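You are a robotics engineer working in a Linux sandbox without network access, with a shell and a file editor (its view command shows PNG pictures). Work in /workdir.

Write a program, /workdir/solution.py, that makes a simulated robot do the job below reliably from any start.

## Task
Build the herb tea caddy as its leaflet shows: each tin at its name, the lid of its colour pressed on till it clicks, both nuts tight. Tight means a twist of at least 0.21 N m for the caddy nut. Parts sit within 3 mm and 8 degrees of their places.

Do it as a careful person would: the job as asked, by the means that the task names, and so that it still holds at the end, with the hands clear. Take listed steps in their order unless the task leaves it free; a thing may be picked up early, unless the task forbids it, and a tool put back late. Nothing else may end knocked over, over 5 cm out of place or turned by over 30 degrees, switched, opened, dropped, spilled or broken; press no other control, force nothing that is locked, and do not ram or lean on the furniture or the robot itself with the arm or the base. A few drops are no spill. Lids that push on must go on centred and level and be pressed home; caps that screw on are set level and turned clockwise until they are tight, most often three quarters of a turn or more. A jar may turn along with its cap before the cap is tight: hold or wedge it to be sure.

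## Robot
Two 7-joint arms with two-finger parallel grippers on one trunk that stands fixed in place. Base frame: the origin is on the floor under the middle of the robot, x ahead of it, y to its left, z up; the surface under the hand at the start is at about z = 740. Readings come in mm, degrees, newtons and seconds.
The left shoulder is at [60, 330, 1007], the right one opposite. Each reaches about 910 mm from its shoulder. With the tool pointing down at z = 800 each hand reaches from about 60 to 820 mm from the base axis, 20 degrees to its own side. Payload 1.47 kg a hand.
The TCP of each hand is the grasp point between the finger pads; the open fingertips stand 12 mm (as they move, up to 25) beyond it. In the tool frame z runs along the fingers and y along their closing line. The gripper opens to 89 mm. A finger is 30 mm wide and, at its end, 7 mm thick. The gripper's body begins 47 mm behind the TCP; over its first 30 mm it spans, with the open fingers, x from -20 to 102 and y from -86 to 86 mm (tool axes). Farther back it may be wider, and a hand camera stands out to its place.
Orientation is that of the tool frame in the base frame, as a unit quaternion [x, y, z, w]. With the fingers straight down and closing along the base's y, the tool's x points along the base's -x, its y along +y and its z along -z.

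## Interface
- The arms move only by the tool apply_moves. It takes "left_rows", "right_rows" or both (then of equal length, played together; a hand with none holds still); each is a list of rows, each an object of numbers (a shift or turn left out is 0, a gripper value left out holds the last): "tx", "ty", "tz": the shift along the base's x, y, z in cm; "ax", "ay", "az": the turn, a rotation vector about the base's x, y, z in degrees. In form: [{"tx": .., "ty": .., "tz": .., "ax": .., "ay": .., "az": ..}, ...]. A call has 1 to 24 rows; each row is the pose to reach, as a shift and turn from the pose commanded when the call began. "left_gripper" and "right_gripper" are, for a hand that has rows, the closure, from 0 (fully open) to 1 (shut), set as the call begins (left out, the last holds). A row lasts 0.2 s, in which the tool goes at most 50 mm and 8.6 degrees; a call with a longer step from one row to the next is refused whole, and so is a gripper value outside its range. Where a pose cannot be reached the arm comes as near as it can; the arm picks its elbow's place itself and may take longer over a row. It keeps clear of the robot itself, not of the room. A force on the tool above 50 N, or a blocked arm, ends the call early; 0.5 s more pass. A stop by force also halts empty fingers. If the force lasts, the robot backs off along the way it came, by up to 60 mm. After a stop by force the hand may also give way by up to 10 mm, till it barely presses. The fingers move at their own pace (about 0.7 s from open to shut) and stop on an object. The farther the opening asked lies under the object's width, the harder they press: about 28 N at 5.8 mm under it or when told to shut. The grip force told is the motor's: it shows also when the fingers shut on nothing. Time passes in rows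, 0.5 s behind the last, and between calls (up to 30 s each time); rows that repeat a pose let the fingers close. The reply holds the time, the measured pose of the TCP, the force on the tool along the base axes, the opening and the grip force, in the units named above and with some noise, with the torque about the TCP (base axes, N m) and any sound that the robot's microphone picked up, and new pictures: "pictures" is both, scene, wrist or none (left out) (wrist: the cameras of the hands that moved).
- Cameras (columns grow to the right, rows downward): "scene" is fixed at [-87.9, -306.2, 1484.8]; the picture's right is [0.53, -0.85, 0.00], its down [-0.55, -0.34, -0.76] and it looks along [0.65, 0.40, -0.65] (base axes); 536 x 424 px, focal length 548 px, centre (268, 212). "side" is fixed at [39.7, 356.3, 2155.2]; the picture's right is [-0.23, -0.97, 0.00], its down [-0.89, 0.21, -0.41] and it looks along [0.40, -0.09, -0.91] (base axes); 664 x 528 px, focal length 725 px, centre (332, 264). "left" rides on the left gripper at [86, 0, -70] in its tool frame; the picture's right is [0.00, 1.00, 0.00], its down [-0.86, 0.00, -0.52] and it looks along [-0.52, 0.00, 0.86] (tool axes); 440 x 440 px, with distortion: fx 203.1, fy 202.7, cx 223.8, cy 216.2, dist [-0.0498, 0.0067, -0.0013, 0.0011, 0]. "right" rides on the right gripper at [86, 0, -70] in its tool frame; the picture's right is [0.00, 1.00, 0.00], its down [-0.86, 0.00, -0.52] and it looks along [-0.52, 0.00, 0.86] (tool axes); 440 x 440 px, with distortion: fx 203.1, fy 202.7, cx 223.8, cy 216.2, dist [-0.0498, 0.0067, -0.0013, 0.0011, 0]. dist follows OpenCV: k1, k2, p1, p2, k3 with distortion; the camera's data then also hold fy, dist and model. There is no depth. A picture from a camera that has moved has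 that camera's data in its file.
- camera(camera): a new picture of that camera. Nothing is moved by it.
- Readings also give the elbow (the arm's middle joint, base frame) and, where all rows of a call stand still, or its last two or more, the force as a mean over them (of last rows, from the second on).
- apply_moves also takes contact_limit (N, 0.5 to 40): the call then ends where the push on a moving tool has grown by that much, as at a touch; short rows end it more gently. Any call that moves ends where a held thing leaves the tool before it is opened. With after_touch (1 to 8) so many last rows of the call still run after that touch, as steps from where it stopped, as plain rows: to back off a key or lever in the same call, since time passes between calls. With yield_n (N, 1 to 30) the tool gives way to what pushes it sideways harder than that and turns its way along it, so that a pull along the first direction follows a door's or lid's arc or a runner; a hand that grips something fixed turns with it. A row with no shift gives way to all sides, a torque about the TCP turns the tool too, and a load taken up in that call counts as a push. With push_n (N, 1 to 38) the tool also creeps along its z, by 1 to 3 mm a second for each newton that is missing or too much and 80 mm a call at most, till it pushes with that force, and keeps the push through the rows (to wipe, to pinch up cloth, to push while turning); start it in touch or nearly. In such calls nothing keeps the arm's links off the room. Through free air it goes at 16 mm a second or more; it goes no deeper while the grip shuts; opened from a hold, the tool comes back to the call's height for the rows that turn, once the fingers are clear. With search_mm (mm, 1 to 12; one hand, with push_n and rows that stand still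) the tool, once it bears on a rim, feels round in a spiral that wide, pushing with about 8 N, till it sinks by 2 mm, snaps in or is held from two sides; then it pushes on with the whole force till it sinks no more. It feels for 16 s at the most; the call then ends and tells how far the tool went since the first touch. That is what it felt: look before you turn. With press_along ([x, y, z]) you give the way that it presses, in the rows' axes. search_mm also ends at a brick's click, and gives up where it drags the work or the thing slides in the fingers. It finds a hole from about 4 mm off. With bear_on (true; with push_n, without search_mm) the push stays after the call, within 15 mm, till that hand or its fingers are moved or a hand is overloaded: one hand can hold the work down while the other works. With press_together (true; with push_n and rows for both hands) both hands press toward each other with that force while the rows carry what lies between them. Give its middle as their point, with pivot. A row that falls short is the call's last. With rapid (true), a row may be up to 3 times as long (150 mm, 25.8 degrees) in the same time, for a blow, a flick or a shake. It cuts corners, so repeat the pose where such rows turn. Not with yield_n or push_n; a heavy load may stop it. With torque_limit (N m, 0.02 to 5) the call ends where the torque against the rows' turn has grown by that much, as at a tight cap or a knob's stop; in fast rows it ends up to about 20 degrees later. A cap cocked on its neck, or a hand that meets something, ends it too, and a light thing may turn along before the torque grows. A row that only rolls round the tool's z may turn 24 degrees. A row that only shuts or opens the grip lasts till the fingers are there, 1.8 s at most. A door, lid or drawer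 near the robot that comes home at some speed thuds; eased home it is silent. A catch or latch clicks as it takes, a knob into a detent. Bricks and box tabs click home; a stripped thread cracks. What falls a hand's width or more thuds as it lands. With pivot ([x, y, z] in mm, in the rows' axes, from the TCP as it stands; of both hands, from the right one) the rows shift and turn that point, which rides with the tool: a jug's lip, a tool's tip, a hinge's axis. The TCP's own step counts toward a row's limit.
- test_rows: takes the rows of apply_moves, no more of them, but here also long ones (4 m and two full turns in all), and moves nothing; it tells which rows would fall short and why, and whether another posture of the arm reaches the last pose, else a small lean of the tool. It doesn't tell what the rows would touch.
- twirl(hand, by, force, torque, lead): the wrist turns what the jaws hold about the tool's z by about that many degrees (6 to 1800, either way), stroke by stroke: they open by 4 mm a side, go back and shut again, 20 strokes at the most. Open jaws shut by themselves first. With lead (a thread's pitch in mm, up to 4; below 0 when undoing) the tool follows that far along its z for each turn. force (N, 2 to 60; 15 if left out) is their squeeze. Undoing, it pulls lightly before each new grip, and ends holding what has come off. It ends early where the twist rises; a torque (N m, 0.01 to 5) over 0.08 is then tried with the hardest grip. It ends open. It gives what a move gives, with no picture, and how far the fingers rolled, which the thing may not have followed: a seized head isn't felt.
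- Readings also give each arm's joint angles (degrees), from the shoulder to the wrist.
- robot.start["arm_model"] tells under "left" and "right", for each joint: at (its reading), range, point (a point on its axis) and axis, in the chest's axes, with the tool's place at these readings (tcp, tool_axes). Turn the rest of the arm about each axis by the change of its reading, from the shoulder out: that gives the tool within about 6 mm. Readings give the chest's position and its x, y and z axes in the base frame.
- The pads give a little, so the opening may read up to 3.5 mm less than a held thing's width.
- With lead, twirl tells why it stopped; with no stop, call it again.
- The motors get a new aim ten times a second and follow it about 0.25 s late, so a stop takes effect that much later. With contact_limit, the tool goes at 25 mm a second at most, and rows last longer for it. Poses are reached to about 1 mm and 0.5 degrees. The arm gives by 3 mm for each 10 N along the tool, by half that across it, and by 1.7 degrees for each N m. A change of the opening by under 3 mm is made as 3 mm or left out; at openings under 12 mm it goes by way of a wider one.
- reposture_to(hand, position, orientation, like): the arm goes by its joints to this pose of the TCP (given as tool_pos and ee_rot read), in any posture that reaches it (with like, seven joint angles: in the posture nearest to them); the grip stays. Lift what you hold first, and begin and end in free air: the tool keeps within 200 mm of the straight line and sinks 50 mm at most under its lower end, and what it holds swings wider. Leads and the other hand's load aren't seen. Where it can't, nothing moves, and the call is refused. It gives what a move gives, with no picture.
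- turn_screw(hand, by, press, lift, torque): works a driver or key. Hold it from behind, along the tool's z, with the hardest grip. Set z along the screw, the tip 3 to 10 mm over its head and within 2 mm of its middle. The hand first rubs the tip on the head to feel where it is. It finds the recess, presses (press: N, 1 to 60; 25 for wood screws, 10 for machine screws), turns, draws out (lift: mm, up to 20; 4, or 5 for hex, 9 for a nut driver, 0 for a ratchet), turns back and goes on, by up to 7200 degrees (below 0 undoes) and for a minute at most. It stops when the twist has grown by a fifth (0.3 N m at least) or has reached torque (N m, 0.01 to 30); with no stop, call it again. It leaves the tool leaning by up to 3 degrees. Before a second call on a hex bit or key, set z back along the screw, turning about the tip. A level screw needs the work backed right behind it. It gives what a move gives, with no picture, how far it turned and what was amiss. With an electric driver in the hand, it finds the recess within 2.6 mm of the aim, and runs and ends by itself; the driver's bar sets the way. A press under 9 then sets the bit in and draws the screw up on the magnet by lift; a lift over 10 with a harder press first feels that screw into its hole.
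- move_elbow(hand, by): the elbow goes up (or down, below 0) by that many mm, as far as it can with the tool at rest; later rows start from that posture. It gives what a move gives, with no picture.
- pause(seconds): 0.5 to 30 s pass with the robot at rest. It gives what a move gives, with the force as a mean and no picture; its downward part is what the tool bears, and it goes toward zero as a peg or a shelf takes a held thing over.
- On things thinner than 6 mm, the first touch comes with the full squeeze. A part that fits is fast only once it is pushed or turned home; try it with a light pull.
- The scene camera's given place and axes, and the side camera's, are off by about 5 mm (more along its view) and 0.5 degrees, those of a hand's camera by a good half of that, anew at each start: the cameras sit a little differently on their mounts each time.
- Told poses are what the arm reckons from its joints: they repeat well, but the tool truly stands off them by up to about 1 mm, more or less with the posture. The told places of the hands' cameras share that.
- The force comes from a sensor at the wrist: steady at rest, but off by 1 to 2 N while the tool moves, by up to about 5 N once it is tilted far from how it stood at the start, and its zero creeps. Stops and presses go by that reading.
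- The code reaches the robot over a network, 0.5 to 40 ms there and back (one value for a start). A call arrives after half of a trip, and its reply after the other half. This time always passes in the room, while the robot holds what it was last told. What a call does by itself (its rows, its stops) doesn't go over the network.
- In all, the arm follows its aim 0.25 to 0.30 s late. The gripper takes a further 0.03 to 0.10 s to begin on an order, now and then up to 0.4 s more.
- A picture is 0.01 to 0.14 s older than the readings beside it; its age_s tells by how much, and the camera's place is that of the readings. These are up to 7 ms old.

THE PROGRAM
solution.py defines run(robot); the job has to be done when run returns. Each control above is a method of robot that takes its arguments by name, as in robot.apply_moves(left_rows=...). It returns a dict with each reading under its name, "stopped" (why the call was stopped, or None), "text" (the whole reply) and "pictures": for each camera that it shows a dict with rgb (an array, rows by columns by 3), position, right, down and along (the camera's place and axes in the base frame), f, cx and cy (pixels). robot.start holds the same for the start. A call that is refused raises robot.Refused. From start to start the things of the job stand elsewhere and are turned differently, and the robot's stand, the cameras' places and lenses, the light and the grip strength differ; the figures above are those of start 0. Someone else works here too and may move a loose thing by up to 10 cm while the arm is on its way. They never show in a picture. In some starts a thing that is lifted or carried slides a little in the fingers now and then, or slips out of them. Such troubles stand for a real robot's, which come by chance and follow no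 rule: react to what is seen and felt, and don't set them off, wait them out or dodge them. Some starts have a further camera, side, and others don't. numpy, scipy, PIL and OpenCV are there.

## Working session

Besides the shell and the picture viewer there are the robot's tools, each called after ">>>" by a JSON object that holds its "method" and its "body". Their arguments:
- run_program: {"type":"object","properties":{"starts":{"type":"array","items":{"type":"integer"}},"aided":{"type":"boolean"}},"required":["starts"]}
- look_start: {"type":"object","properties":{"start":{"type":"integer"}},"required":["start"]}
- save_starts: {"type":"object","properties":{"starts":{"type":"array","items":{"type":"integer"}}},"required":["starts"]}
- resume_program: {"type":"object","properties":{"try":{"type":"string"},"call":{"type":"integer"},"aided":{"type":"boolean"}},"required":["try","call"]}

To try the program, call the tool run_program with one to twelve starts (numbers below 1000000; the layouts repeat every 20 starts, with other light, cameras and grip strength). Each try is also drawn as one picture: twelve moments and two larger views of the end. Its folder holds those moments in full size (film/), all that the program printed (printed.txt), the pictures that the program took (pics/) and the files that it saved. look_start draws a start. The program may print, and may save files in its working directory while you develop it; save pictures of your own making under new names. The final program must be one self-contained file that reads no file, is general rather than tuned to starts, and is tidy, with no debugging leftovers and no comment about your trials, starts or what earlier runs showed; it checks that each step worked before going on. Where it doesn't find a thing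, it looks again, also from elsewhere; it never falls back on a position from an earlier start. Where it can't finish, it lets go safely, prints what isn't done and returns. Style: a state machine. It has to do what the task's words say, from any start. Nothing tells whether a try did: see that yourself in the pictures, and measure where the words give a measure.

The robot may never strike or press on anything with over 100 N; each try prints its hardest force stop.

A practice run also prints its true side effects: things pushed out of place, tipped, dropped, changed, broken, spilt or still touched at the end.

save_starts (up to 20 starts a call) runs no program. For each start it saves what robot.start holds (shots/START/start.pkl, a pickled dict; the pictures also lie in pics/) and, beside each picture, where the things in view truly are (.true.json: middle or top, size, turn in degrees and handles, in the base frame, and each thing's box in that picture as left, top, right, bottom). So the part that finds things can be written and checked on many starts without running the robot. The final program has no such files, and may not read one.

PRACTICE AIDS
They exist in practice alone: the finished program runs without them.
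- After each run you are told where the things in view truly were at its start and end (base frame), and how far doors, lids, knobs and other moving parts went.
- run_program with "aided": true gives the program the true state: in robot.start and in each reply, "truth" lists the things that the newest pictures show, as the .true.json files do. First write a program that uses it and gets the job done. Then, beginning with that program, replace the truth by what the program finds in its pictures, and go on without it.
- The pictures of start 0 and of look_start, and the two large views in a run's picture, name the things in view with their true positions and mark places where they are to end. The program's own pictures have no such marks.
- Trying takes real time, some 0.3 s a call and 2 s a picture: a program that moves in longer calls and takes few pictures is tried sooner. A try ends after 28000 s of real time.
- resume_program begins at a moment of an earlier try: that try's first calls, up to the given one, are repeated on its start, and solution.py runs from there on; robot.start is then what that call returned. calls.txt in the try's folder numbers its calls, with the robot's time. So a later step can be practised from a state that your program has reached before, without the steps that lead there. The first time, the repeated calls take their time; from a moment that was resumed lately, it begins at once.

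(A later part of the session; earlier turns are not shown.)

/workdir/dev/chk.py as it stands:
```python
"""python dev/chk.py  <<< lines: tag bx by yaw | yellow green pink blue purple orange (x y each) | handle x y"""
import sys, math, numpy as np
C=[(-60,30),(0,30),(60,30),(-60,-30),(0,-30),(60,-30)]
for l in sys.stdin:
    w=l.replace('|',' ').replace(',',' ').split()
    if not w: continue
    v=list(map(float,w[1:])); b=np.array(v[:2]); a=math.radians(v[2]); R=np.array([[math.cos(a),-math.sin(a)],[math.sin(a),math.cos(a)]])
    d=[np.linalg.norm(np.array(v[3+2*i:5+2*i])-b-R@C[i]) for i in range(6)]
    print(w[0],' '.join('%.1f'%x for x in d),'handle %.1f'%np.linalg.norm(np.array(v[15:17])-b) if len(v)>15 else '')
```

>>> {"method": "run_program", "body": {"starts": [130,113,114,115,116,117,118,119], "aided": true}}

```text
start 130: the program ran to its end; ended at 1840 s after 1004 calls; force stops 0; side effects: none; picture: runs/037_start130/film.png
truly, at the start (base frame, mm): herb caddy box middle [630.0, 233.0, 774.0], turned -27.0 degrees; long divider middle [596.0, 572.0, 767.0], turned -89.0 degrees; cross divider middle [675.0, 645.0, 767.0], turned -89.0 degrees; cross divider middle [677.0, 501.0, 767.0], turned -89.0 degrees; chamomile tin middle [776.0, -143.0, 779.0], turned -13.0 degrees; mint tin middle [736.0, -57.0, 779.0], turned 173.0 degrees; horchata tin middle [755.0, 32.0, 779.0], turned -90.0 degrees; aniseed tin middle [673.0, -132.0, 779.0], turned -90.0 degrees; guayusa tin middle [659.0, -43.0, 779.0], turned 167.0 degrees; verbena tin middle [687.0, 44.0, 779.0], turned 116.0 degrees; caddy handle middle [770.0, 646.0, 786.0], turned 114.0 degrees; yellow tin lid middle [499.0, -165.0, 756.0], turned 156.0 degrees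; green tin lid middle [515.0, -50.0, 756.0], turned -90.0 degrees; pink tin lid middle [515.0, 32.0, 756.0], turned -90.0 degrees; blue tin lid middle [570.0, -211.0, 747.0], turned 178.0 degrees; purple tin lid middle [593.0, -50.0, 756.0], turned -90.0 degrees
truly, at the end (base frame, mm): herb caddy box middle [630.0, 234.0, 774.0], turned -27.0 degrees; long divider middle [631.0, 234.0, 770.0], turned 153.0 degrees; cross divider middle [657.0, 221.0, 770.0], turned -117.0 degrees; cross divider middle [604.0, 247.0, 770.0], turned -117.0 degrees; chamomile tin middle [592.0, 287.0, 782.0], turned 20.0 degrees; mint tin middle [644.0, 261.0, 782.0], turned 177.0 degrees; horchata tin middle [697.0, 234.0, 782.0], turned -92.0 degrees; aniseed tin middle [564.0, 234.0, 782.0], turned -11.0 degrees; guayusa tin middle [618.0, 206.0, 782.0], turned -145.0 degrees; verbena tin middle [668.0, 182.0, 782.0], turned -152.0 degrees; caddy handle middle [630.0, 234.0, 831.0], turned 153.0 degrees; yellow tin lid middle [592.0, 287.0, 811.0], turned -100.0 degrees; green tin lid middle [644.0, 261.0, 811.0], turned -27.0 degrees; pink tin lid middle [697.0, 234.0, 811.0], turned -102.0 degrees; blue tin lid middle [564.0, 234.0, 811.0], turned -88.0 degrees; purple tin lid middle [618.0, 206.0, 811.0], turned -42.0 degrees
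                                                                                                                                                                                                                                                                                                                                                                                                                                                                                                                                                                                                                                                                                                                                                                                                                                                                                                                                                                                                                                                                                                                                                                                                                                                                                                                                                                                                                                                                                                                                                                                                                                                                                                                                                                                                                                                                                                                                                                                                                                                          
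J [146.   75.3 169.1 162.4 103.1 107.2 124.2] rss 669 MB
SUMMARY calls 1004 pics 224 clock 1840 cpu 318 searches 7; skipped None; miss None; not done []; troubles ['yellow tin/pick: it is not between the fingers', 'handle/verify: it sits off its place', 'handle/pick: the fingers shut to 0 mm', 'handle/locate: it is not where it was', 'handle/locate: it is not where it was', 'handle/make_room: there is no way to take it', 'handle/make_room: there is no way to take it', 'handle/make_room: there is no way to take it']

start 113: the program ran to its end; ended at 1247 s after 704 calls; force stops 0; side effects: none; picture: runs/037_start113/film.png
truly, at the start (base frame, mm): herb caddy box middle [635.0, 193.0, 774.0], turned 12.0 degrees; long divider middle [585.0, 519.0, 767.0], turned -88.0 degrees; cross divider middle [663.0, 593.0, 767.0], turned -88.0 degrees; cross divider middle [668.0, 449.0, 767.0], turned -88.0 degrees; chamomile tin middle [785.0, -194.0, 779.0], turned 102.0 degrees; mint tin middle [767.0, -75.0, 779.0], turned 26.0 degrees; horchata tin middle [760.0, 12.0, 779.0], turned 142.0 degrees; aniseed tin middle [673.0, -182.0, 779.0], turned -90.0 degrees; guayusa tin middle [673.0, -100.0, 779.0], turned -90.0 degrees; verbena tin middle [673.0, -18.0, 779.0], turned -90.0 degrees; caddy handle middle [781.0, 591.0, 786.0], turned -49.0 degrees; yellow tin lid middle [548.0, -208.0, 756.0], turned 46.0 degrees; green tin lid middle [515.0, -100.0, 756.0], turned -90.0 degrees; pink tin lid middle [515.0, -18.0, 756.0], turned -90.0 degrees; blue tin lid middle [631.0, -260.0, 747.0], turned 178.0 degrees; purple tin lid middle [593.0, -100.0, 756.0], turned -90.0 degrees
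truly, at the end (base frame, mm): herb caddy box middle [626.0, 196.0, 774.0], turned 13.0 degrees; long divider middle [627.0, 196.0, 770.0], turned -167.0 degrees; cross divider middle [656.0, 203.0, 770.0], turned 103.0 degrees; cross divider middle [598.0, 189.0, 770.0], turned 103.0 degrees; chamomile tin middle [562.0, 211.0, 782.0], turned 175.0 degrees; mint tin middle [620.0, 225.0, 782.0], turned 69.0 degrees; horchata tin middle [679.0, 238.0, 782.0], turned 169.0 degrees; aniseed tin middle [576.0, 153.0, 782.0], turned -107.0 degrees; guayusa tin middle [634.0, 167.0, 782.0], turned -91.0 degrees; verbena tin middle [692.0, 180.0, 782.0], turned -137.0 degrees; caddy handle middle [625.0, 196.0, 831.0], turned 13.0 degrees; yellow tin lid middle [562.0, 211.0, 811.0], turned 164.0 degrees; green tin lid middle [620.0, 225.0, 811.0], turned -78.0 degrees; pink tin lid middle [679.0, 238.0, 811.0], turned -123.0 degrees; blue tin lid middle [576.0, 153.0, 811.0], turned -124.0 degrees; purple tin lid middle [634.0, 167.0, 811.0], turned 30.0 degrees
                                                                                                                                                                                                                                                                                                                                                                                                                                                                                                                                                                                                                                                                                                                                                                                                                                                                                                                                                                                                                                                                                                                                                                                                                                                                                                                                                                         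                                                                                                                                                                                                                                                                                                                                                                                                                                                                                                                                                                                                                                                                                                                                                                                                                                                                                                                                                                                                                                                   
J [ 44.4  69.6  29.5 161.7  20.5  88.1 110.5] rss 384 MB
SUMMARY calls 704 pics 121 clock 1247 cpu 125 searches 0; skipped None; miss None; not done []; troubles None

start 114: the program ran to its end; ended at 1338 s after 736 calls; force stops 0; side effects: none; picture: runs/037_start114/film.png
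truly, at the start (base frame, mm): herb caddy box middle [518.0, 206.0, 774.0], turned 93.0 degrees; long divider middle [540.0, 510.0, 767.0], turned -90.0 degrees; cross divider middle [620.0, 582.0, 767.0], turned -90.0 degrees; cross divider middle [620.0, 438.0, 767.0], turned -90.0 degrees; chamomile tin middle [861.0, -132.0, 770.0], turned 57.0 degrees; mint tin middle [780.0, -124.0, 770.0], turned -164.0 degrees; horchata tin middle [705.0, -18.0, 779.0], turned -90.0 degrees; aniseed tin middle [636.0, -275.0, 763.0], turned -180.0 degrees; guayusa tin middle [623.0, -100.0, 779.0], turned -90.0 degrees; verbena tin middle [623.0, -18.0, 779.0], turned -90.0 degrees; caddy handle middle [705.0, 510.0, 790.0], turned -90.0 degrees; yellow tin lid middle [491.0, -250.0, 752.0], turned -6.0 degrees; green tin lid middle [465.0, -100.0, 756.0], turned -90.0 degrees; pink tin lid middle [462.0, 3.0, 756.0], turned 176.0 degrees; blue tin lid middle [588.0, -170.0, 756.0], turned 175.0 degrees; purple tin lid middle [543.0, -100.0, 756.0], turned -90.0 degrees
truly, at the end (base frame, mm): herb caddy box middle [516.0, 204.0, 774.0], turned 94.0 degrees; long divider middle [516.0, 204.0, 770.0], turned 94.0 degrees; cross divider middle [514.0, 234.0, 770.0], turned -176.0 degrees; cross divider middle [518.0, 174.0, 770.0], turned -176.0 degrees; chamomile tin middle [489.0, 142.0, 782.0], turned -16.0 degrees; mint tin middle [486.0, 202.0, 782.0], turned 154.0 degrees; horchata tin middle [482.0, 262.0, 782.0], turned -99.0 degrees; aniseed tin middle [552.0, 147.0, 782.0], turned 11.0 degrees; guayusa tin middle [547.0, 207.0, 782.0], turned -10.0 degrees; verbena tin middle [542.0, 267.0, 782.0], turned -57.0 degrees; caddy handle middle [516.0, 203.0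, 831.0], turned 94.0 degrees; yellow tin lid middle [489.0, 142.0, 811.0], turned -4.0 degrees; green tin lid middle [486.0, 202.0, 811.0], turned -176.0 degrees; pink tin lid middle [482.0, 262.0, 811.0], turned -154.0 degrees; blue tin lid middle [552.0, 147.0, 811.0], turned -31.0 degrees; purple tin lid middle [547.0, 207.0, 811.0], turned -11.0 degrees
                                                                                                                                                                                                                                                                                                                                                                                                                                                                                                                                                                                                                                                                                                                                                                                                                                                                                                                                                                                                                                                                                                                                                                                                                                                                                                                                                                                                                                                                                                                                                                                                                                                                                                                                                                                                                                                                                                                                                                                                                                                                                                                       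                                                                                                                                                                                                                                                            
J [ 49.   67.4  36.1 161.6  56.6  89.3 119.2] rss 399 MB
SUMMARY calls 736 pics 127 clock 1338 cpu 130 searches 1; skipped None; miss None; not done []; troubles ['yellow tin/locate: it is not where it was']

start 115: the program ran to its end; ended at 1436 s after 792 calls; force stops 0; side effects: none; picture: runs/037_start115/film.png
truly, at the start (base frame, mm): herb caddy box middle [559.0, 102.0, 774.0], turned 74.0 degrees; long divider middle [540.0, 410.0, 767.0], turned -90.0 degrees; cross divider middle [620.0, 482.0, 767.0], turned -90.0 degrees; cross divider middle [620.0, 338.0, 767.0], turned -90.0 degrees; chamomile tin middle [704.0, -280.0, 779.0], turned -90.0 degrees; mint tin middle [704.0, -198.0, 779.0], turned -90.0 degrees; horchata tin middle [703.0, -116.0, 779.0], turned -90.0 degrees; aniseed tin middle [622.0, -281.0, 779.0], turned -90.0 degrees; guayusa tin middle [622.0, -199.0, 779.0], turned -90.0 degrees; verbena tin middle [621.0, -117.0, 779.0], turned -90.0 degrees; caddy handle middle [715.0, 513.0, 786.0], turned -109.0 degrees; yellow tin lid middle [448.0, -347.0, 752.0], turned 61.0 degrees; green tin lid middle [464.0, -199.0, 756.0], turned -90.0 degrees; pink tin lid middle [463.0, -117.0, 756.0], turned -90.0 degrees; blue tin lid middle [552.0, -355.0, 747.0], turned 111.0 degrees; purple tin lid middle [542.0, -199.0, 756.0], turned -90.0 degrees
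truly, at the end (base frame, mm): herb caddy box middle [556.0, 102.0, 774.0], turned 75.0 degrees; long divider middle [556.0, 101.0, 770.0], turned 75.0 degrees; cross divider middle [564.0, 130.0, 770.0], turned 165.0 degrees; cross divider middle [549.0, 72.0, 770.0], turned 165.0 degrees; chamomile tin middle [513.0, 52.0, 782.0], turned -113.0 degrees; mint tin middle [528.0, 109.0, 782.0], turned -102.0 degrees; horchata tin middle [542.0, 167.0, 782.0], turned -74.0 degrees; aniseed tin middle [572.0, 35.0, 782.0], turned 17.0 degrees; guayusa tin middle [587.0, 94.0, 782.0], turned -15.0 degrees; verbena tin middle [602.0, 151.0, 782.0], turned -60.0 degrees; caddy handle middle [556.0, 101.0, 831.0], turned 75.0 degrees; yellow tin lid middle [513.0, 52.0, 811.0], turned 169.0 degrees; green tin lid middle [528.0, 109.0, 811.0], turned -42.0 degrees; pink tin lid middle [542.0, 167.0, 811.0], turned -150.0 degrees; blue tin lid middle [572.0, 35.0, 811.0], turned -128.0 degrees; purple tin lid middle [587.0, 94.0, 811.0], turned -74.0 degrees
                                                                                                                                                                                                                                                                                                                                                                                                                                                                                                                                                                                                                                                                                                                                                                                                                                                                                                                                                                                                                                                                                                                                                                                                                                                                                                                                                                                 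                                                                                                                                                                                                                                                                                                                                                                                                                                                                                                                                                                                                                                                                                                                                                                                                                                                                                                                                            
J [ 49.3  68.   31.9 161.5  22.7  86.3 113.6] rss 390 MB
SUMMARY calls 792 pics 135 clock 1436 cpu 126 searches 2; skipped None; miss None; not done []; troubles ['long divider/pick: the long divider left the fingers', 'handle/aim: the handle left the fingers']

start 116: the program ran to its end; ended at 302 s after 152 calls; force stops 4, the hardest at 65 N; side effects: caddy long on the floor; picture: runs/037_start116/film.png
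truly, at the start (base frame, mm): herb caddy box middle [628.0, 204.0, 774.0], turned -91.0 degrees; long divider middle [591.0, 512.0, 767.0], turned -89.0 degrees; cross divider middle [669.0, 586.0, 767.0], turned -89.0 degrees; cross divider middle [672.0, 442.0, 767.0], turned -89.0 degrees; chamomile tin middle [778.0, -198.0, 779.0], turned -95.0 degrees; mint tin middle [816.0, -101.0, 774.0], turned 24.0 degrees; horchata tin middle [745.0, -19.0, 779.0], turned -164.0 degrees; aniseed tin middle [673.0, -182.0, 779.0], turned -90.0 degrees; guayusa tin middle [673.0, -100.0, 779.0], turned -90.0 degrees; verbena tin middle [673.0, -18.0, 779.0], turned -90.0 degrees; caddy handle middle [628.0, 563.0, 786.0], turned 92.0 degrees; yellow tin lid middle [505.0, -225.0, 756.0], turned -171.0 degrees; green tin lid middle [515.0, -100.0, 756.0], turned -90.0 degrees; pink tin lid middle [515.0, -18.0, 756.0], turned -90.0 degrees; blue tin lid middle [584.0, -257.0, 747.0], turned 80.0 degrees; purple tin lid middle [593.0, -100.0, 756.0], turned -90.0 degrees
truly, at the end (base frame, mm): herb caddy box middle [628.0, 203.0, 774.0], turned -92.0 degrees; long divider middle [248.0, 388.0, 4.0], turned -91.0 degrees; cross divider middle [686.0, 249.0, 830.0], turned 172.0 degrees; cross divider middle [543.0, 268.0, 830.0], turned 172.0 degrees; chamomile tin middle [778.0, -198.0, 779.0], turned -95.0 degrees; mint tin middle [816.0, -101.0, 774.0], turned 24.0 degrees; horchata tin middle [745.0, -19.0, 779.0], turned -164.0 degrees; aniseed tin middle [673.0, -182.0, 779.0], turned -90.0 degrees; guayusa tin middle [673.0, -100.0, 779.0], turned -90.0 degrees; verbena tin middle [673.0, -18.0, 779.0], turned -90.0 degrees; caddy handle middle [716.0,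 317.0, 830.0], turned 9.0 degrees; yellow tin lid middle [505.0, -225.0, 756.0], turned -171.0 degrees; green tin lid middle [515.0, -100.0, 756.0], turned -90.0 degrees; pink tin lid middle [515.0, -18.0, 756.0], turned -90.0 degrees; blue tin lid middle [584.0, -257.0, 747.0], turned 80.0 degrees; purple tin lid middle [593.0, -100.0, 756.0], turned -90.0 degrees
                                                                                                                                                                                                                                                                                                                                                                                                                                                                                                                                                                                                                                                                                                                                                                                                                                                                                                                                                                                                                                                                                                                                                                                                                                                                                                                                                                                                                                                                                                                                                                                                                                                                        
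J [ 89.1  48.4  57.7 161.6  44.1  91.1 156.1] rss 398 MB
SUMMARY calls 152 pics 41 clock 302 cpu 116 searches 1; skipped None; miss None; not done ['long divider', 'first cross divider', 'second cross divider']; troubles ['long divider/aim: stopped in row 2 (left hand): the force on the tool passed its limit a', 'long divider/aim: stopped in row 2 (left hand): the force on the tool passed its limit a', 'long divider/set_down: something is in the way on the spot', 'long divider/aim: stopped in row 9 (left hand): the force on the tool passed its limit a', 'long divider/set_down: something is in the way on the spot', 'long divider/aim: stopped in row 2 (left hand): the force on the tool passed its limit a', 'long divider/set_down: it does not stand where it was set down', 'long divider/pick: the fingers met something on the way down', 'long divider/aim: the box is not to be seen']

start 117: the program ran to its end; ended at 1500 s after 820 calls; force stops 0; side effects: none; picture: runs/037_start117/film.png
truly, at the start (base frame, mm): herb caddy box middle [521.0, 200.0, 774.0], turned -124.0 degrees; long divider middle [540.0, 510.0, 767.0], turned -90.0 degrees; cross divider middle [620.0, 582.0, 767.0], turned -90.0 degrees; cross divider middle [620.0, 438.0, 767.0], turned -90.0 degrees; chamomile tin middle [736.0, -187.0, 779.0], turned -25.0 degrees; mint tin middle [730.0, -77.0, 779.0], turned -99.0 degrees; horchata tin middle [713.0, 13.0, 779.0], turned 156.0 degrees; aniseed tin middle [633.0, -169.0, 779.0], turned 46.0 degrees; guayusa tin middle [610.0, -83.0, 779.0], turned 165.0 degrees; verbena tin middle [623.0, -18.0, 779.0], turned -90.0 degrees; caddy handle middle [697.0, 593.0, 786.0], turned 73.0 degrees; yellow tin lid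 middle [423.0, -256.0, 747.0], turned -5.0 degrees; green tin lid middle [465.0, -100.0, 756.0], turned -90.0 degrees; pink tin lid middle [471.0, -6.0, 756.0], turned 110.0 degrees; blue tin lid middle [538.0, -241.0, 753.0], turned -18.0 degrees; purple tin lid middle [543.0, -100.0, 756.0], turned -90.0 degrees
truly, at the end (base frame, mm): herb caddy box middle [518.0, 201.0, 774.0], turned -123.0 degrees; long divider middle [518.0, 200.0, 770.0], turned -123.0 degrees; cross divider middle [502.0, 175.0, 770.0], turned 147.0 degrees; cross divider middle [534.0, 225.0, 770.0], turned 147.0 degrees; chamomile tin middle [577.0, 235.0, 782.0], turned 68.0 degrees; mint tin middle [543.0, 184.0, 782.0], turned -10.0 degrees; horchata tin middle [510.0, 133.0, 782.0], turned 153.0 degrees; aniseed tin middle [527.0, 267.0, 782.0], turned 164.0 degrees; guayusa tin middle [493.0, 217.0, 782.0], turned -153.0 degrees; verbena tin middle [461.0, 166.0, 782.0], turned -63.0 degrees; caddy handle middle [518.0, 201.0, 831.0], turned 57.0 degrees; yellow tin lid middle [577.0, 235.0, 811.0], turned -174.0 degrees; green tin lid middle [543.0, 184.0, 811.0], turned -49.0 degrees; pink tin lid middle [510.0, 133.0, 811.0], turned -114.0 degrees; blue tin lid middle [527.0, 267.0, 811.0], turned 161.0 degrees; purple tin lid middle [493.0, 217.0, 811.0], turned -4.0 degrees
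                                                                                                                                                                                                                                                                                                                                                                                                                                                                                                                                                                                                                                                                                                                                                                                                                                                                                                                                                                                                                                                                                                                                                                                                                                                                                                                                                                                                                                                                                                                                                                                                                                                                                                                                                                                                                                                                                                                                                                                                                                                                                                                                                                                                                        
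J [ 44.5  61.5  30.1 161.7 101.2  86.1 133.1] rss 400 MB
SUMMARY calls 820 pics 141 clock 1500 cpu 135 searches 3; skipped None; miss None; not done []; troubles ['blue tin/aim: the blue tin left the fingers', 'pink lid/pick: the fingers met something on the way down', 'pink lid/locate: it is not where it was', 'first nut/pick: the first nut left the fingers']

start 118: the program ran to its end; ended at 1227 s after 686 calls; force stops 0; side effects: none; picture: runs/037_start118/film.png
truly, at the start (base frame, mm): herb caddy box middle [584.0, 327.0, 774.0], turned -17.0 degrees; long divider middle [540.0, 610.0, 767.0], turned -90.0 degrees; cross divider middle [620.0, 682.0, 767.0], turned -90.0 degrees; cross divider middle [620.0, 538.0, 767.0], turned -90.0 degrees; chamomile tin middle [705.0, -82.0, 779.0], turned -90.0 degrees; mint tin middle [765.0, 9.0, 775.0], turned 28.0 degrees; horchata tin middle [705.0, 82.0, 779.0], turned -90.0 degrees; aniseed tin middle [622.0, -183.0, 763.0], turned 1.0 degrees; guayusa tin middle [623.0, 0.0, 779.0], turned -90.0 degrees; verbena tin middle [623.0, 82.0, 779.0], turned -90.0 degrees; caddy handle middle [705.0, 610.0, 790.0], turned -90.0 degrees; yellow tin lid middle [454.0, -151.0, 752.0], turned 11.0 degrees; green tin lid middle [465.0, 0.0, 756.0], turned -90.0 degrees; pink tin lid middle [465.0, 82.0, 756.0], turned -90.0 degrees; blue tin lid middle [543.0, -82.0, 756.0], turned -90.0 degrees; purple tin lid middle [543.0, 0.0, 756.0], turned -90.0 degrees
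truly, at the end (base frame, mm): herb caddy box middle [584.0, 327.0, 774.0], turned -17.0 degrees; long divider middle [584.0, 327.0, 770.0], turned 163.0 degrees; cross divider middle [556.0, 336.0, 770.0], turned -107.0 degrees; cross divider middle [613.0, 318.0, 770.0], turned -107.0 degrees; chamomile tin middle [535.0, 373.0, 782.0], turned -62.0 degrees; mint tin middle [593.0, 356.0, 782.0], turned 27.0 degrees; horchata tin middle [651.0, 338.0, 782.0], turned -93.0 degrees; aniseed tin middle [518.0, 316.0, 782.0], turned 133.0 degrees; guayusa tin middle [575.0, 299.0, 782.0], turned -32.0 degrees; verbena tin middle [634.0, 281.0, 782.0], turned 12.0 degrees; caddy handle middle [584.0, 328.0, 831.0], turned 163.0 degrees; yellow tin lid middle [535.0, 373.0, 811.0], turned 82.0 degrees; green tin lid middle [593.0, 356.0, 811.0], turned -93.0 degrees; pink tin lid middle [651.0, 338.0, 811.0], turned -32.0 degrees; blue tin lid middle [518.0, 316.0, 811.0], turned 43.0 degrees; purple tin lid middle [575.0, 299.0, 811.0], turned -31.0 degrees
                                                                                                                                                                                                                                                                                                                                                                                                                                                                                                                                                                                                                                                                                                                                                                                                                                                                                                                                                                                                                                                                                                                                                                                                                                                                                                                                                                            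                                                                                                                                                                                                                                                                                                                                                                                                                                                                                                                                                                                                                                                                                                                                                                                                                                                                                                                                                                                                                                                
J [ 63.4  65.   64.3 161.3  69.9  90.1 125. ] rss 400 MB
SUMMARY calls 686 pics 115 clock 1227 cpu 126 searches 0; skipped None; miss None; not done []; troubles None

start 119: the program ran to its end; ended at 1360 s after 733 calls; force stops 0; side effects: none; picture: runs/037_start119/film.png
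truly, at the start (base frame, mm): herb caddy box middle [597.0, 201.0, 774.0], turned -90.0 degrees; long divider middle [537.0, 506.0, 767.0], turned -91.0 degrees; cross divider middle [618.0, 578.0, 767.0], turned -91.0 degrees; cross divider middle [617.0, 434.0, 767.0], turned -91.0 degrees; chamomile tin middle [705.0, -182.0, 779.0], turned -90.0 degrees; mint tin middle [767.0, -99.0, 774.0], turned -140.0 degrees; horchata tin middle [705.0, -18.0, 779.0], turned -90.0 degrees; aniseed tin middle [629.0, -273.0, 763.0], turned -179.0 degrees; guayusa tin middle [623.0, -100.0, 779.0], turned -90.0 degrees; verbena tin middle [623.0, -18.0, 779.0], turned -90.0 degrees; caddy handle middle [702.0, 505.0, 790.0], turned -91.0 degrees; yellow tin lid middle [438.0, -231.0, 753.0], turned 168.0 degrees; green tin lid middle [476.0, -87.0, 756.0], turned 89.0 degrees; pink tin lid middle [465.0, -18.0, 756.0], turned -90.0 degrees; blue tin lid middle [588.0, -166.0, 756.0], turned -3.0 degrees; purple tin lid middle [543.0, -100.0, 756.0], turned -90.0 degrees
truly, at the end (base frame, mm): herb caddy box middle [596.0, 200.0, 774.0], turned -90.0 degrees; long divider middle [596.0, 200.0, 770.0], turned 90.0 degrees; cross divider middle [596.0, 170.0, 770.0], turned -180.0 degrees; cross divider middle [596.0, 230.0, 770.0], turned 180.0 degrees; chamomile tin middle [625.0, 260.0, 782.0], turned -119.0 degrees; mint tin middle [626.0, 199.0, 782.0], turned -161.0 degrees; horchata tin middle [626.0, 140.0, 782.0], turned -105.0 degrees; aniseed tin middle [567.0, 259.0, 782.0], turned -84.0 degrees; guayusa tin middle [568.0, 199.0, 782.0], turned -104.0 degrees; verbena tin middle [566.0, 140.0, 782.0], turned -58.0 degrees; caddy handle middle [596.0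, 201.0, 831.0], turned 90.0 degrees; yellow tin lid middle [625.0, 260.0, 811.0], turned -116.0 degrees; green tin lid middle [626.0, 199.0, 811.0], turned 45.0 degrees; pink tin lid middle [626.0, 140.0, 811.0], turned -90.0 degrees; blue tin lid middle [567.0, 259.0, 811.0], turned 42.0 degrees; purple tin lid middle [568.0, 199.0, 811.0], turned -31.0 degrees
                                                                                                                                                                                                                                                                                                                                                                                                                                                                                                                                                                                                                                                                                                                                                                                                                                                                                                                                                                                                                                                                                                                                                                                                                                                                                                                                                                                                                                                                                                                                                                                                                                                                                                                                                                                                                                                                                                                                                                                                                                                                                                                  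                                                                                                                                                                                                                                                                                                          
J [103.4  77.   66.1 161.7 163.   96.3 154.1] rss 398 MB
SUMMARY calls 733 pics 114 clock 1360 cpu 124 searches 0; skipped None; miss None; not done []; troubles None
```

```bash
cd /workdir && python dev/chk.py <<'E'
130 630 234 -27 | 592 287 644 261 697 234 564 234 618 206 668 182 | 630 234
113 626 196 13 | 562 211 620 225 679 238 576 153 634 167 692 180 | 625 196
114 516 204 94 | 489 142 486 202 482 262 552 147 547 207 542 267 | 516 203
115 556 102 75 | 513 52 528 109 542 167 572 35 587 94 602 151 | 556 101
117 518 201 -123 | 577 235 543 184 510 133 527 267 493 217 461 166 | 518 201
118 584 327 -17 | 535 373 593 356 651 338 518 316 575 299 634 281 | 584 328
119 596 200 -90 | 625 260 626 199 626 140 567 259 568 199 566 140 | 596 201
E
grep "    find" runs/037_start116/printed.txt | head -26; W=210 ./lg 037_start116 'LOCATE: long' 50
```

```text
130 2.1 0.5 0.5 1.2 2.1 2.7 handle 0.0
113 1.4 0.8 1.5 1.7 1.3 0.8 handle 1.0
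114 1.3 0.1 0.3 2.0 1.4 1.1 handle 1.0
115 1.5 1.2 0.9 2.9 2.0 1.9 handle 1.0
117 1.2 0.7 1.4 1.6 0.4 1.3 handle 0.0
118 0.5 0.4 0.9 0.2 0.7 1.4 handle 1.0
119 1.0 1.0 0.0 1.4 2.2 0.0 handle 1.0
    find box e0.69 c0.72 [631.2 205.5 790.9|-91.3/0.2] 6s
    find leaflet e0.77 c0.68 [850.7 263.0 743.2|7.0/0.0] 1s
    find pink lid e0.70 c0.64 [516.4 -16.3 765.2|0.2/1.7] 3s
    find green lid e0.69 c0.95 [517.7 -99.1 764.8|0.2/2.8] 3s
    find yellow lid e0.74 c0.92 [509.0 -224.1 767.9|0.5/5.5] 3s
    find orange lid e0.57 c0.67 [595.5 -16.8 765.4|-0.1/2.9] 9s
    find purple lid e0.66 c0.92 [596.4 -99.1 764.9|0.3/5.8] 3s
    find blue lid e0.75 c0.92 [588.1 -257.2 756.4|-0.0/1.4] 2s
    find leaflet e0.87 c0.68 [845.4 261.9 744.0|6.9/0.0] 1s
    find pink lid e0.88 c0.71 [515.0 -17.9 763.2|0.0/1.4] 5s
    find green lid e0.90 c0.99 [514.9 -100.0 762.9|-0.1/0.4] 4s
    find yellow lid e0.92 c0.94 [505.1 -224.4 764.1|-0.5/2.5] 3s
    find orange lid e0.88 c0.74 [593.0 -17.7 763.4|-0.0/0.8] 5s
    find purple lid e0.89 c0.96 [593.0 -100.0 763.0|-0.1/0.9] 4s
    find blue lid e0.87 c0.93 [584.0 -257.3 754.1|-0.1/0.5] 3s
    find long divider e0.86 c0.95 [591.2 512.2 785.0|91.3/0.1] 3s
    find first cross divider e0.87 c0.91 [672.8 441.6 785.1|91.0/0.2] 2s
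    find second cross divider e0.80 c0.85 [670.3 586.5 784.2|91.1/0.1] 1s
    find pink tin e0.79 c0.83 [745.0 -18.8 809.7|0.0/0.6] 4s
    find green tin e0.79 c0.86 [823.6 -101.0 804.7|-1.6/14.2] 3s
    find yellow tin e0.72 c0.70 [778.8 -197.9 810.4|0.0/1.0] 4s
    find orange tin e0.83 c0.70 [673.2 -18.3 809.0|-0.4/0.3] 6s
    find purple tin e0.77 c0.70 [672.9 -100.2 809.2|-0.0/0.2] 4s
    find blue tin e0.70 c0.82 [672.7 -181.8 809.0|0.8/0.6] 5s
    find handle e0.89 c0.85 [628.6 564.4 826.6|92.4/1.9] 2s
    find first nut e0.86 c0.90 [519.9 416.1 761.7|0.0/0.2] 3s
LOCATE: long divider  (t 60)
plan long divider left tool [586.6 512.1 791.2|91.3/14.1] tw252 slack218 pitch14 gap20 spot None 0.2s
#35 l n22 {gr0.77} -> [590.5 410.2 884.9|17.1/9.5] F[0.0, 0.1, 0.3] T0.00 g19.9/0 
#36 l n14 {gr0.77} -> [569.7 512.4 858.8|91.6/14.0] F[0.0, 0.2, 0.1] T-0.01 g19.9/0 
refit long divider v15(15) ok e0.70 c0.90 d[-0.  -0.1 -0. ] r[-0.  -0.1 -0. ] -> [591.2 512.1 785.0|91.3/0.2]
true long divider d[ 0.3  0.1 -0.2] tilt0(0) yaw0.3 
refit long divider v15(1) ok e0.74 c0.89 d[-0.2 -0.1 -0. ] r[-0.  -0.  -0.1] -> [591.0 512.0 785.6|91.2/0.2]
true long divider d[ 0.1 -0.   0.3] tilt0(0) yaw0.2 
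PICK: long divider  (t 99)
#38 l n4  -> [576.4 512.3 830.4|91.0/14.1] F[-0.2, 0.0, 0.3] T0.00 g19.9/0 
#39 l n11 {cl4} -> [586.4 511.3 791.8|91.0/14.1] F[-0.2, 0.0, 0.3] T0.00 g19.9/0 
refit long divider v16(16) ok e0.83 c0.81 d[ 0.2  0.1 -0.6] r[-0.  -0.1 -0.1] -> [591.2 512.1 784.9|91.2/0.3]
true long divider d[ 0.3  0.  -0.3] tilt0(0) yaw0.2 
refit long divider v16(1) ok e0.75 c0.82 d[-0.3 -0.1 -0. ] r[-0.  -0.  -0.2] -> [590.9 512.0 785.6|91.0/0.3]
true long divider d[-0.1 -0.   0.4] tilt0(0) yaw-0.0 
#41 l n2 {gr1.0} -> [584.9 511.5 791.9|91.0/13.3] F[-2.9, -0.6, 1.5] T-0.02 g10.1/28 
#42 l n7  -> [586.4 512.0 861.5|91.0/13.9] F[-0.3, 0.3, -11.7] T-0.01 g10.1/28 
CARRY: long divider  (t 107)
AIM: long divider  (t 107)
#43 l n22  -> [618.7 284.6 891.4|-43.7/4.1] F[0.5, 0.9, 0.6] T0.09 g8.2/28 
#44 l n10  -> [632.2 200.3 873.5|-91.9/1.3] F[-2.6, -1.2, 24.9] T0.02 g8.2/28 
#45 l n2  -> [633.3 200.3 871.8|-91.8/1.5] F[-3.9, -2.8, 45.5] T-0.05 g8.2/28 
#46 l n2  -> [633.7 200.6 871.6|-91.8/1.5] F[-3.0, 1.0, 5.2] T0.04 g8.2/28 stops so far: 1, the hardest at 65 N|row 2 the force on the tool passed its limit at 65 N (the readings are from after the stop); the c
!!TROUBLE row 2 the force on the tool passed its limit at 65 N (the readings are from after the stop); the commanded pose is now the measured one
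long divider: row 2 the force on the tool passed its limit at 65 N (the readings are from after the stop); the commanded pose is now the measured one
RECOVER: long divider  (t 117)
#47 l n2  -> [634.0 200.5 872.8|-91.6/1.6] F[0.4, -0.3, 1.3] T-0.01 g8.2/28 stops so far: 1, the hardest at 65 N
CARRY: long divider  (t 118)
AIM: long divider  (t 118)
#48 l n6  -> [631.6 202.5 871.8|-91.3/1.1] F[-5.7, 0.6, 25.5] T0.03 g8.2/28 stops so far: 1, the hardest at 65 N
#49 l n2  -> [632.4 202.3 871.5|-91.5/1.0] F[-8.7, 1.0, 46.5] T0.18 g8.2/28 stops so far: 1, the hardest at 65 N
#50 l n2  -> [633.4 202.5 872.2|-91.6/1.1] F[-1.5, -0.1, 3.3] T0.01 g8.2/28 stops so far: 2, the hardest at 65 N|row 2 the force on the tool passed its limit at 64 N (the readings are from after the stop); the 
!!TROUBLE row 2 the force on the tool passed its limit at 64 N (the readings are from after the stop); the commanded pose is now the measured one
long divider: row 2 the force on the tool passed its limit at 64 N (the readings are from after the stop); the commanded pose is now the measured one
RECOVER: long divider  (t 122)
#51 l n2  -> [633.4 202.3 872.3|-91.5/1.1] F[-0.1, -0.4, 1.1] T0.00 g8.2/28 stops so far: 2, the hardest at 65 N
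SET_ASIDE: long divider  (t 123)
AIM: long divider  (t 123)
#52 l n9  -> [497.4 198.6 852.6|-89.7/0.2] F[-0.2, 0.0, -0.3] T0.00 g8.2/28 stops so far: 2, the hardest at 65 N
refit long divider v17(1) ok e0.51 c0.76 d[ 0.1  0.1 -0.1] r[0.  0.  0.1] -> [497.3 197.8 845.7|-89.7/0.2]
true long divider d[  0.3   0.8 -16.6] tilt-15(15) yaw0.3 MISS
SET_DOWN: long divider  (t 125)
#54 l n3  -> [498.4 197.9 818.8|-89.5/0.4] F[-11.2, 1.4, 24.3] T0.20 g8.2/28 stops so far: 2, the hardest at 65 N
#55 l n2  -> [498.1 196.0 806.4|-90.3/0.6] F[-8.6, -3.0, 20.3] T0.27 g8.2/28 stops so far: 2, the hardest at 65 N
#56 l n2  -> [498.0 196.0 806.0|-90.2/0.3] F[-4.0, -7.2, 12.6] T0.20 g8.2/28 stops so far: 2, the hardest at 65 N
#57 l n15 {cl3} -> [497.2 196.0 810.0|-90.3/0.6] F[-6.6, 1.5, 11.2] T0.03 g8.2/28 stops so far: 2, the hardest at 65 N|row 2 TOUCH
#58 l n15 {cl3} -> [497.2 195.9 809.9|-90.1/0.5] F[-7.3, 1.5, 11.1] T0.05 g8.2/28 stops so far: 2, the hardest at 65 N|row 4 TOUCH
#59 l n15 {cl3} -> [497.2 195.9 810.0|-90.0/0.5] F[-7.2, 1.8, 11.2] T0.04 g8.2/28 stops so far: 2, the hardest at 65 N|row 4 TOUCH
!!TROUBLE something is in the way on the spot
long divider: something is in the way on the spot
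```

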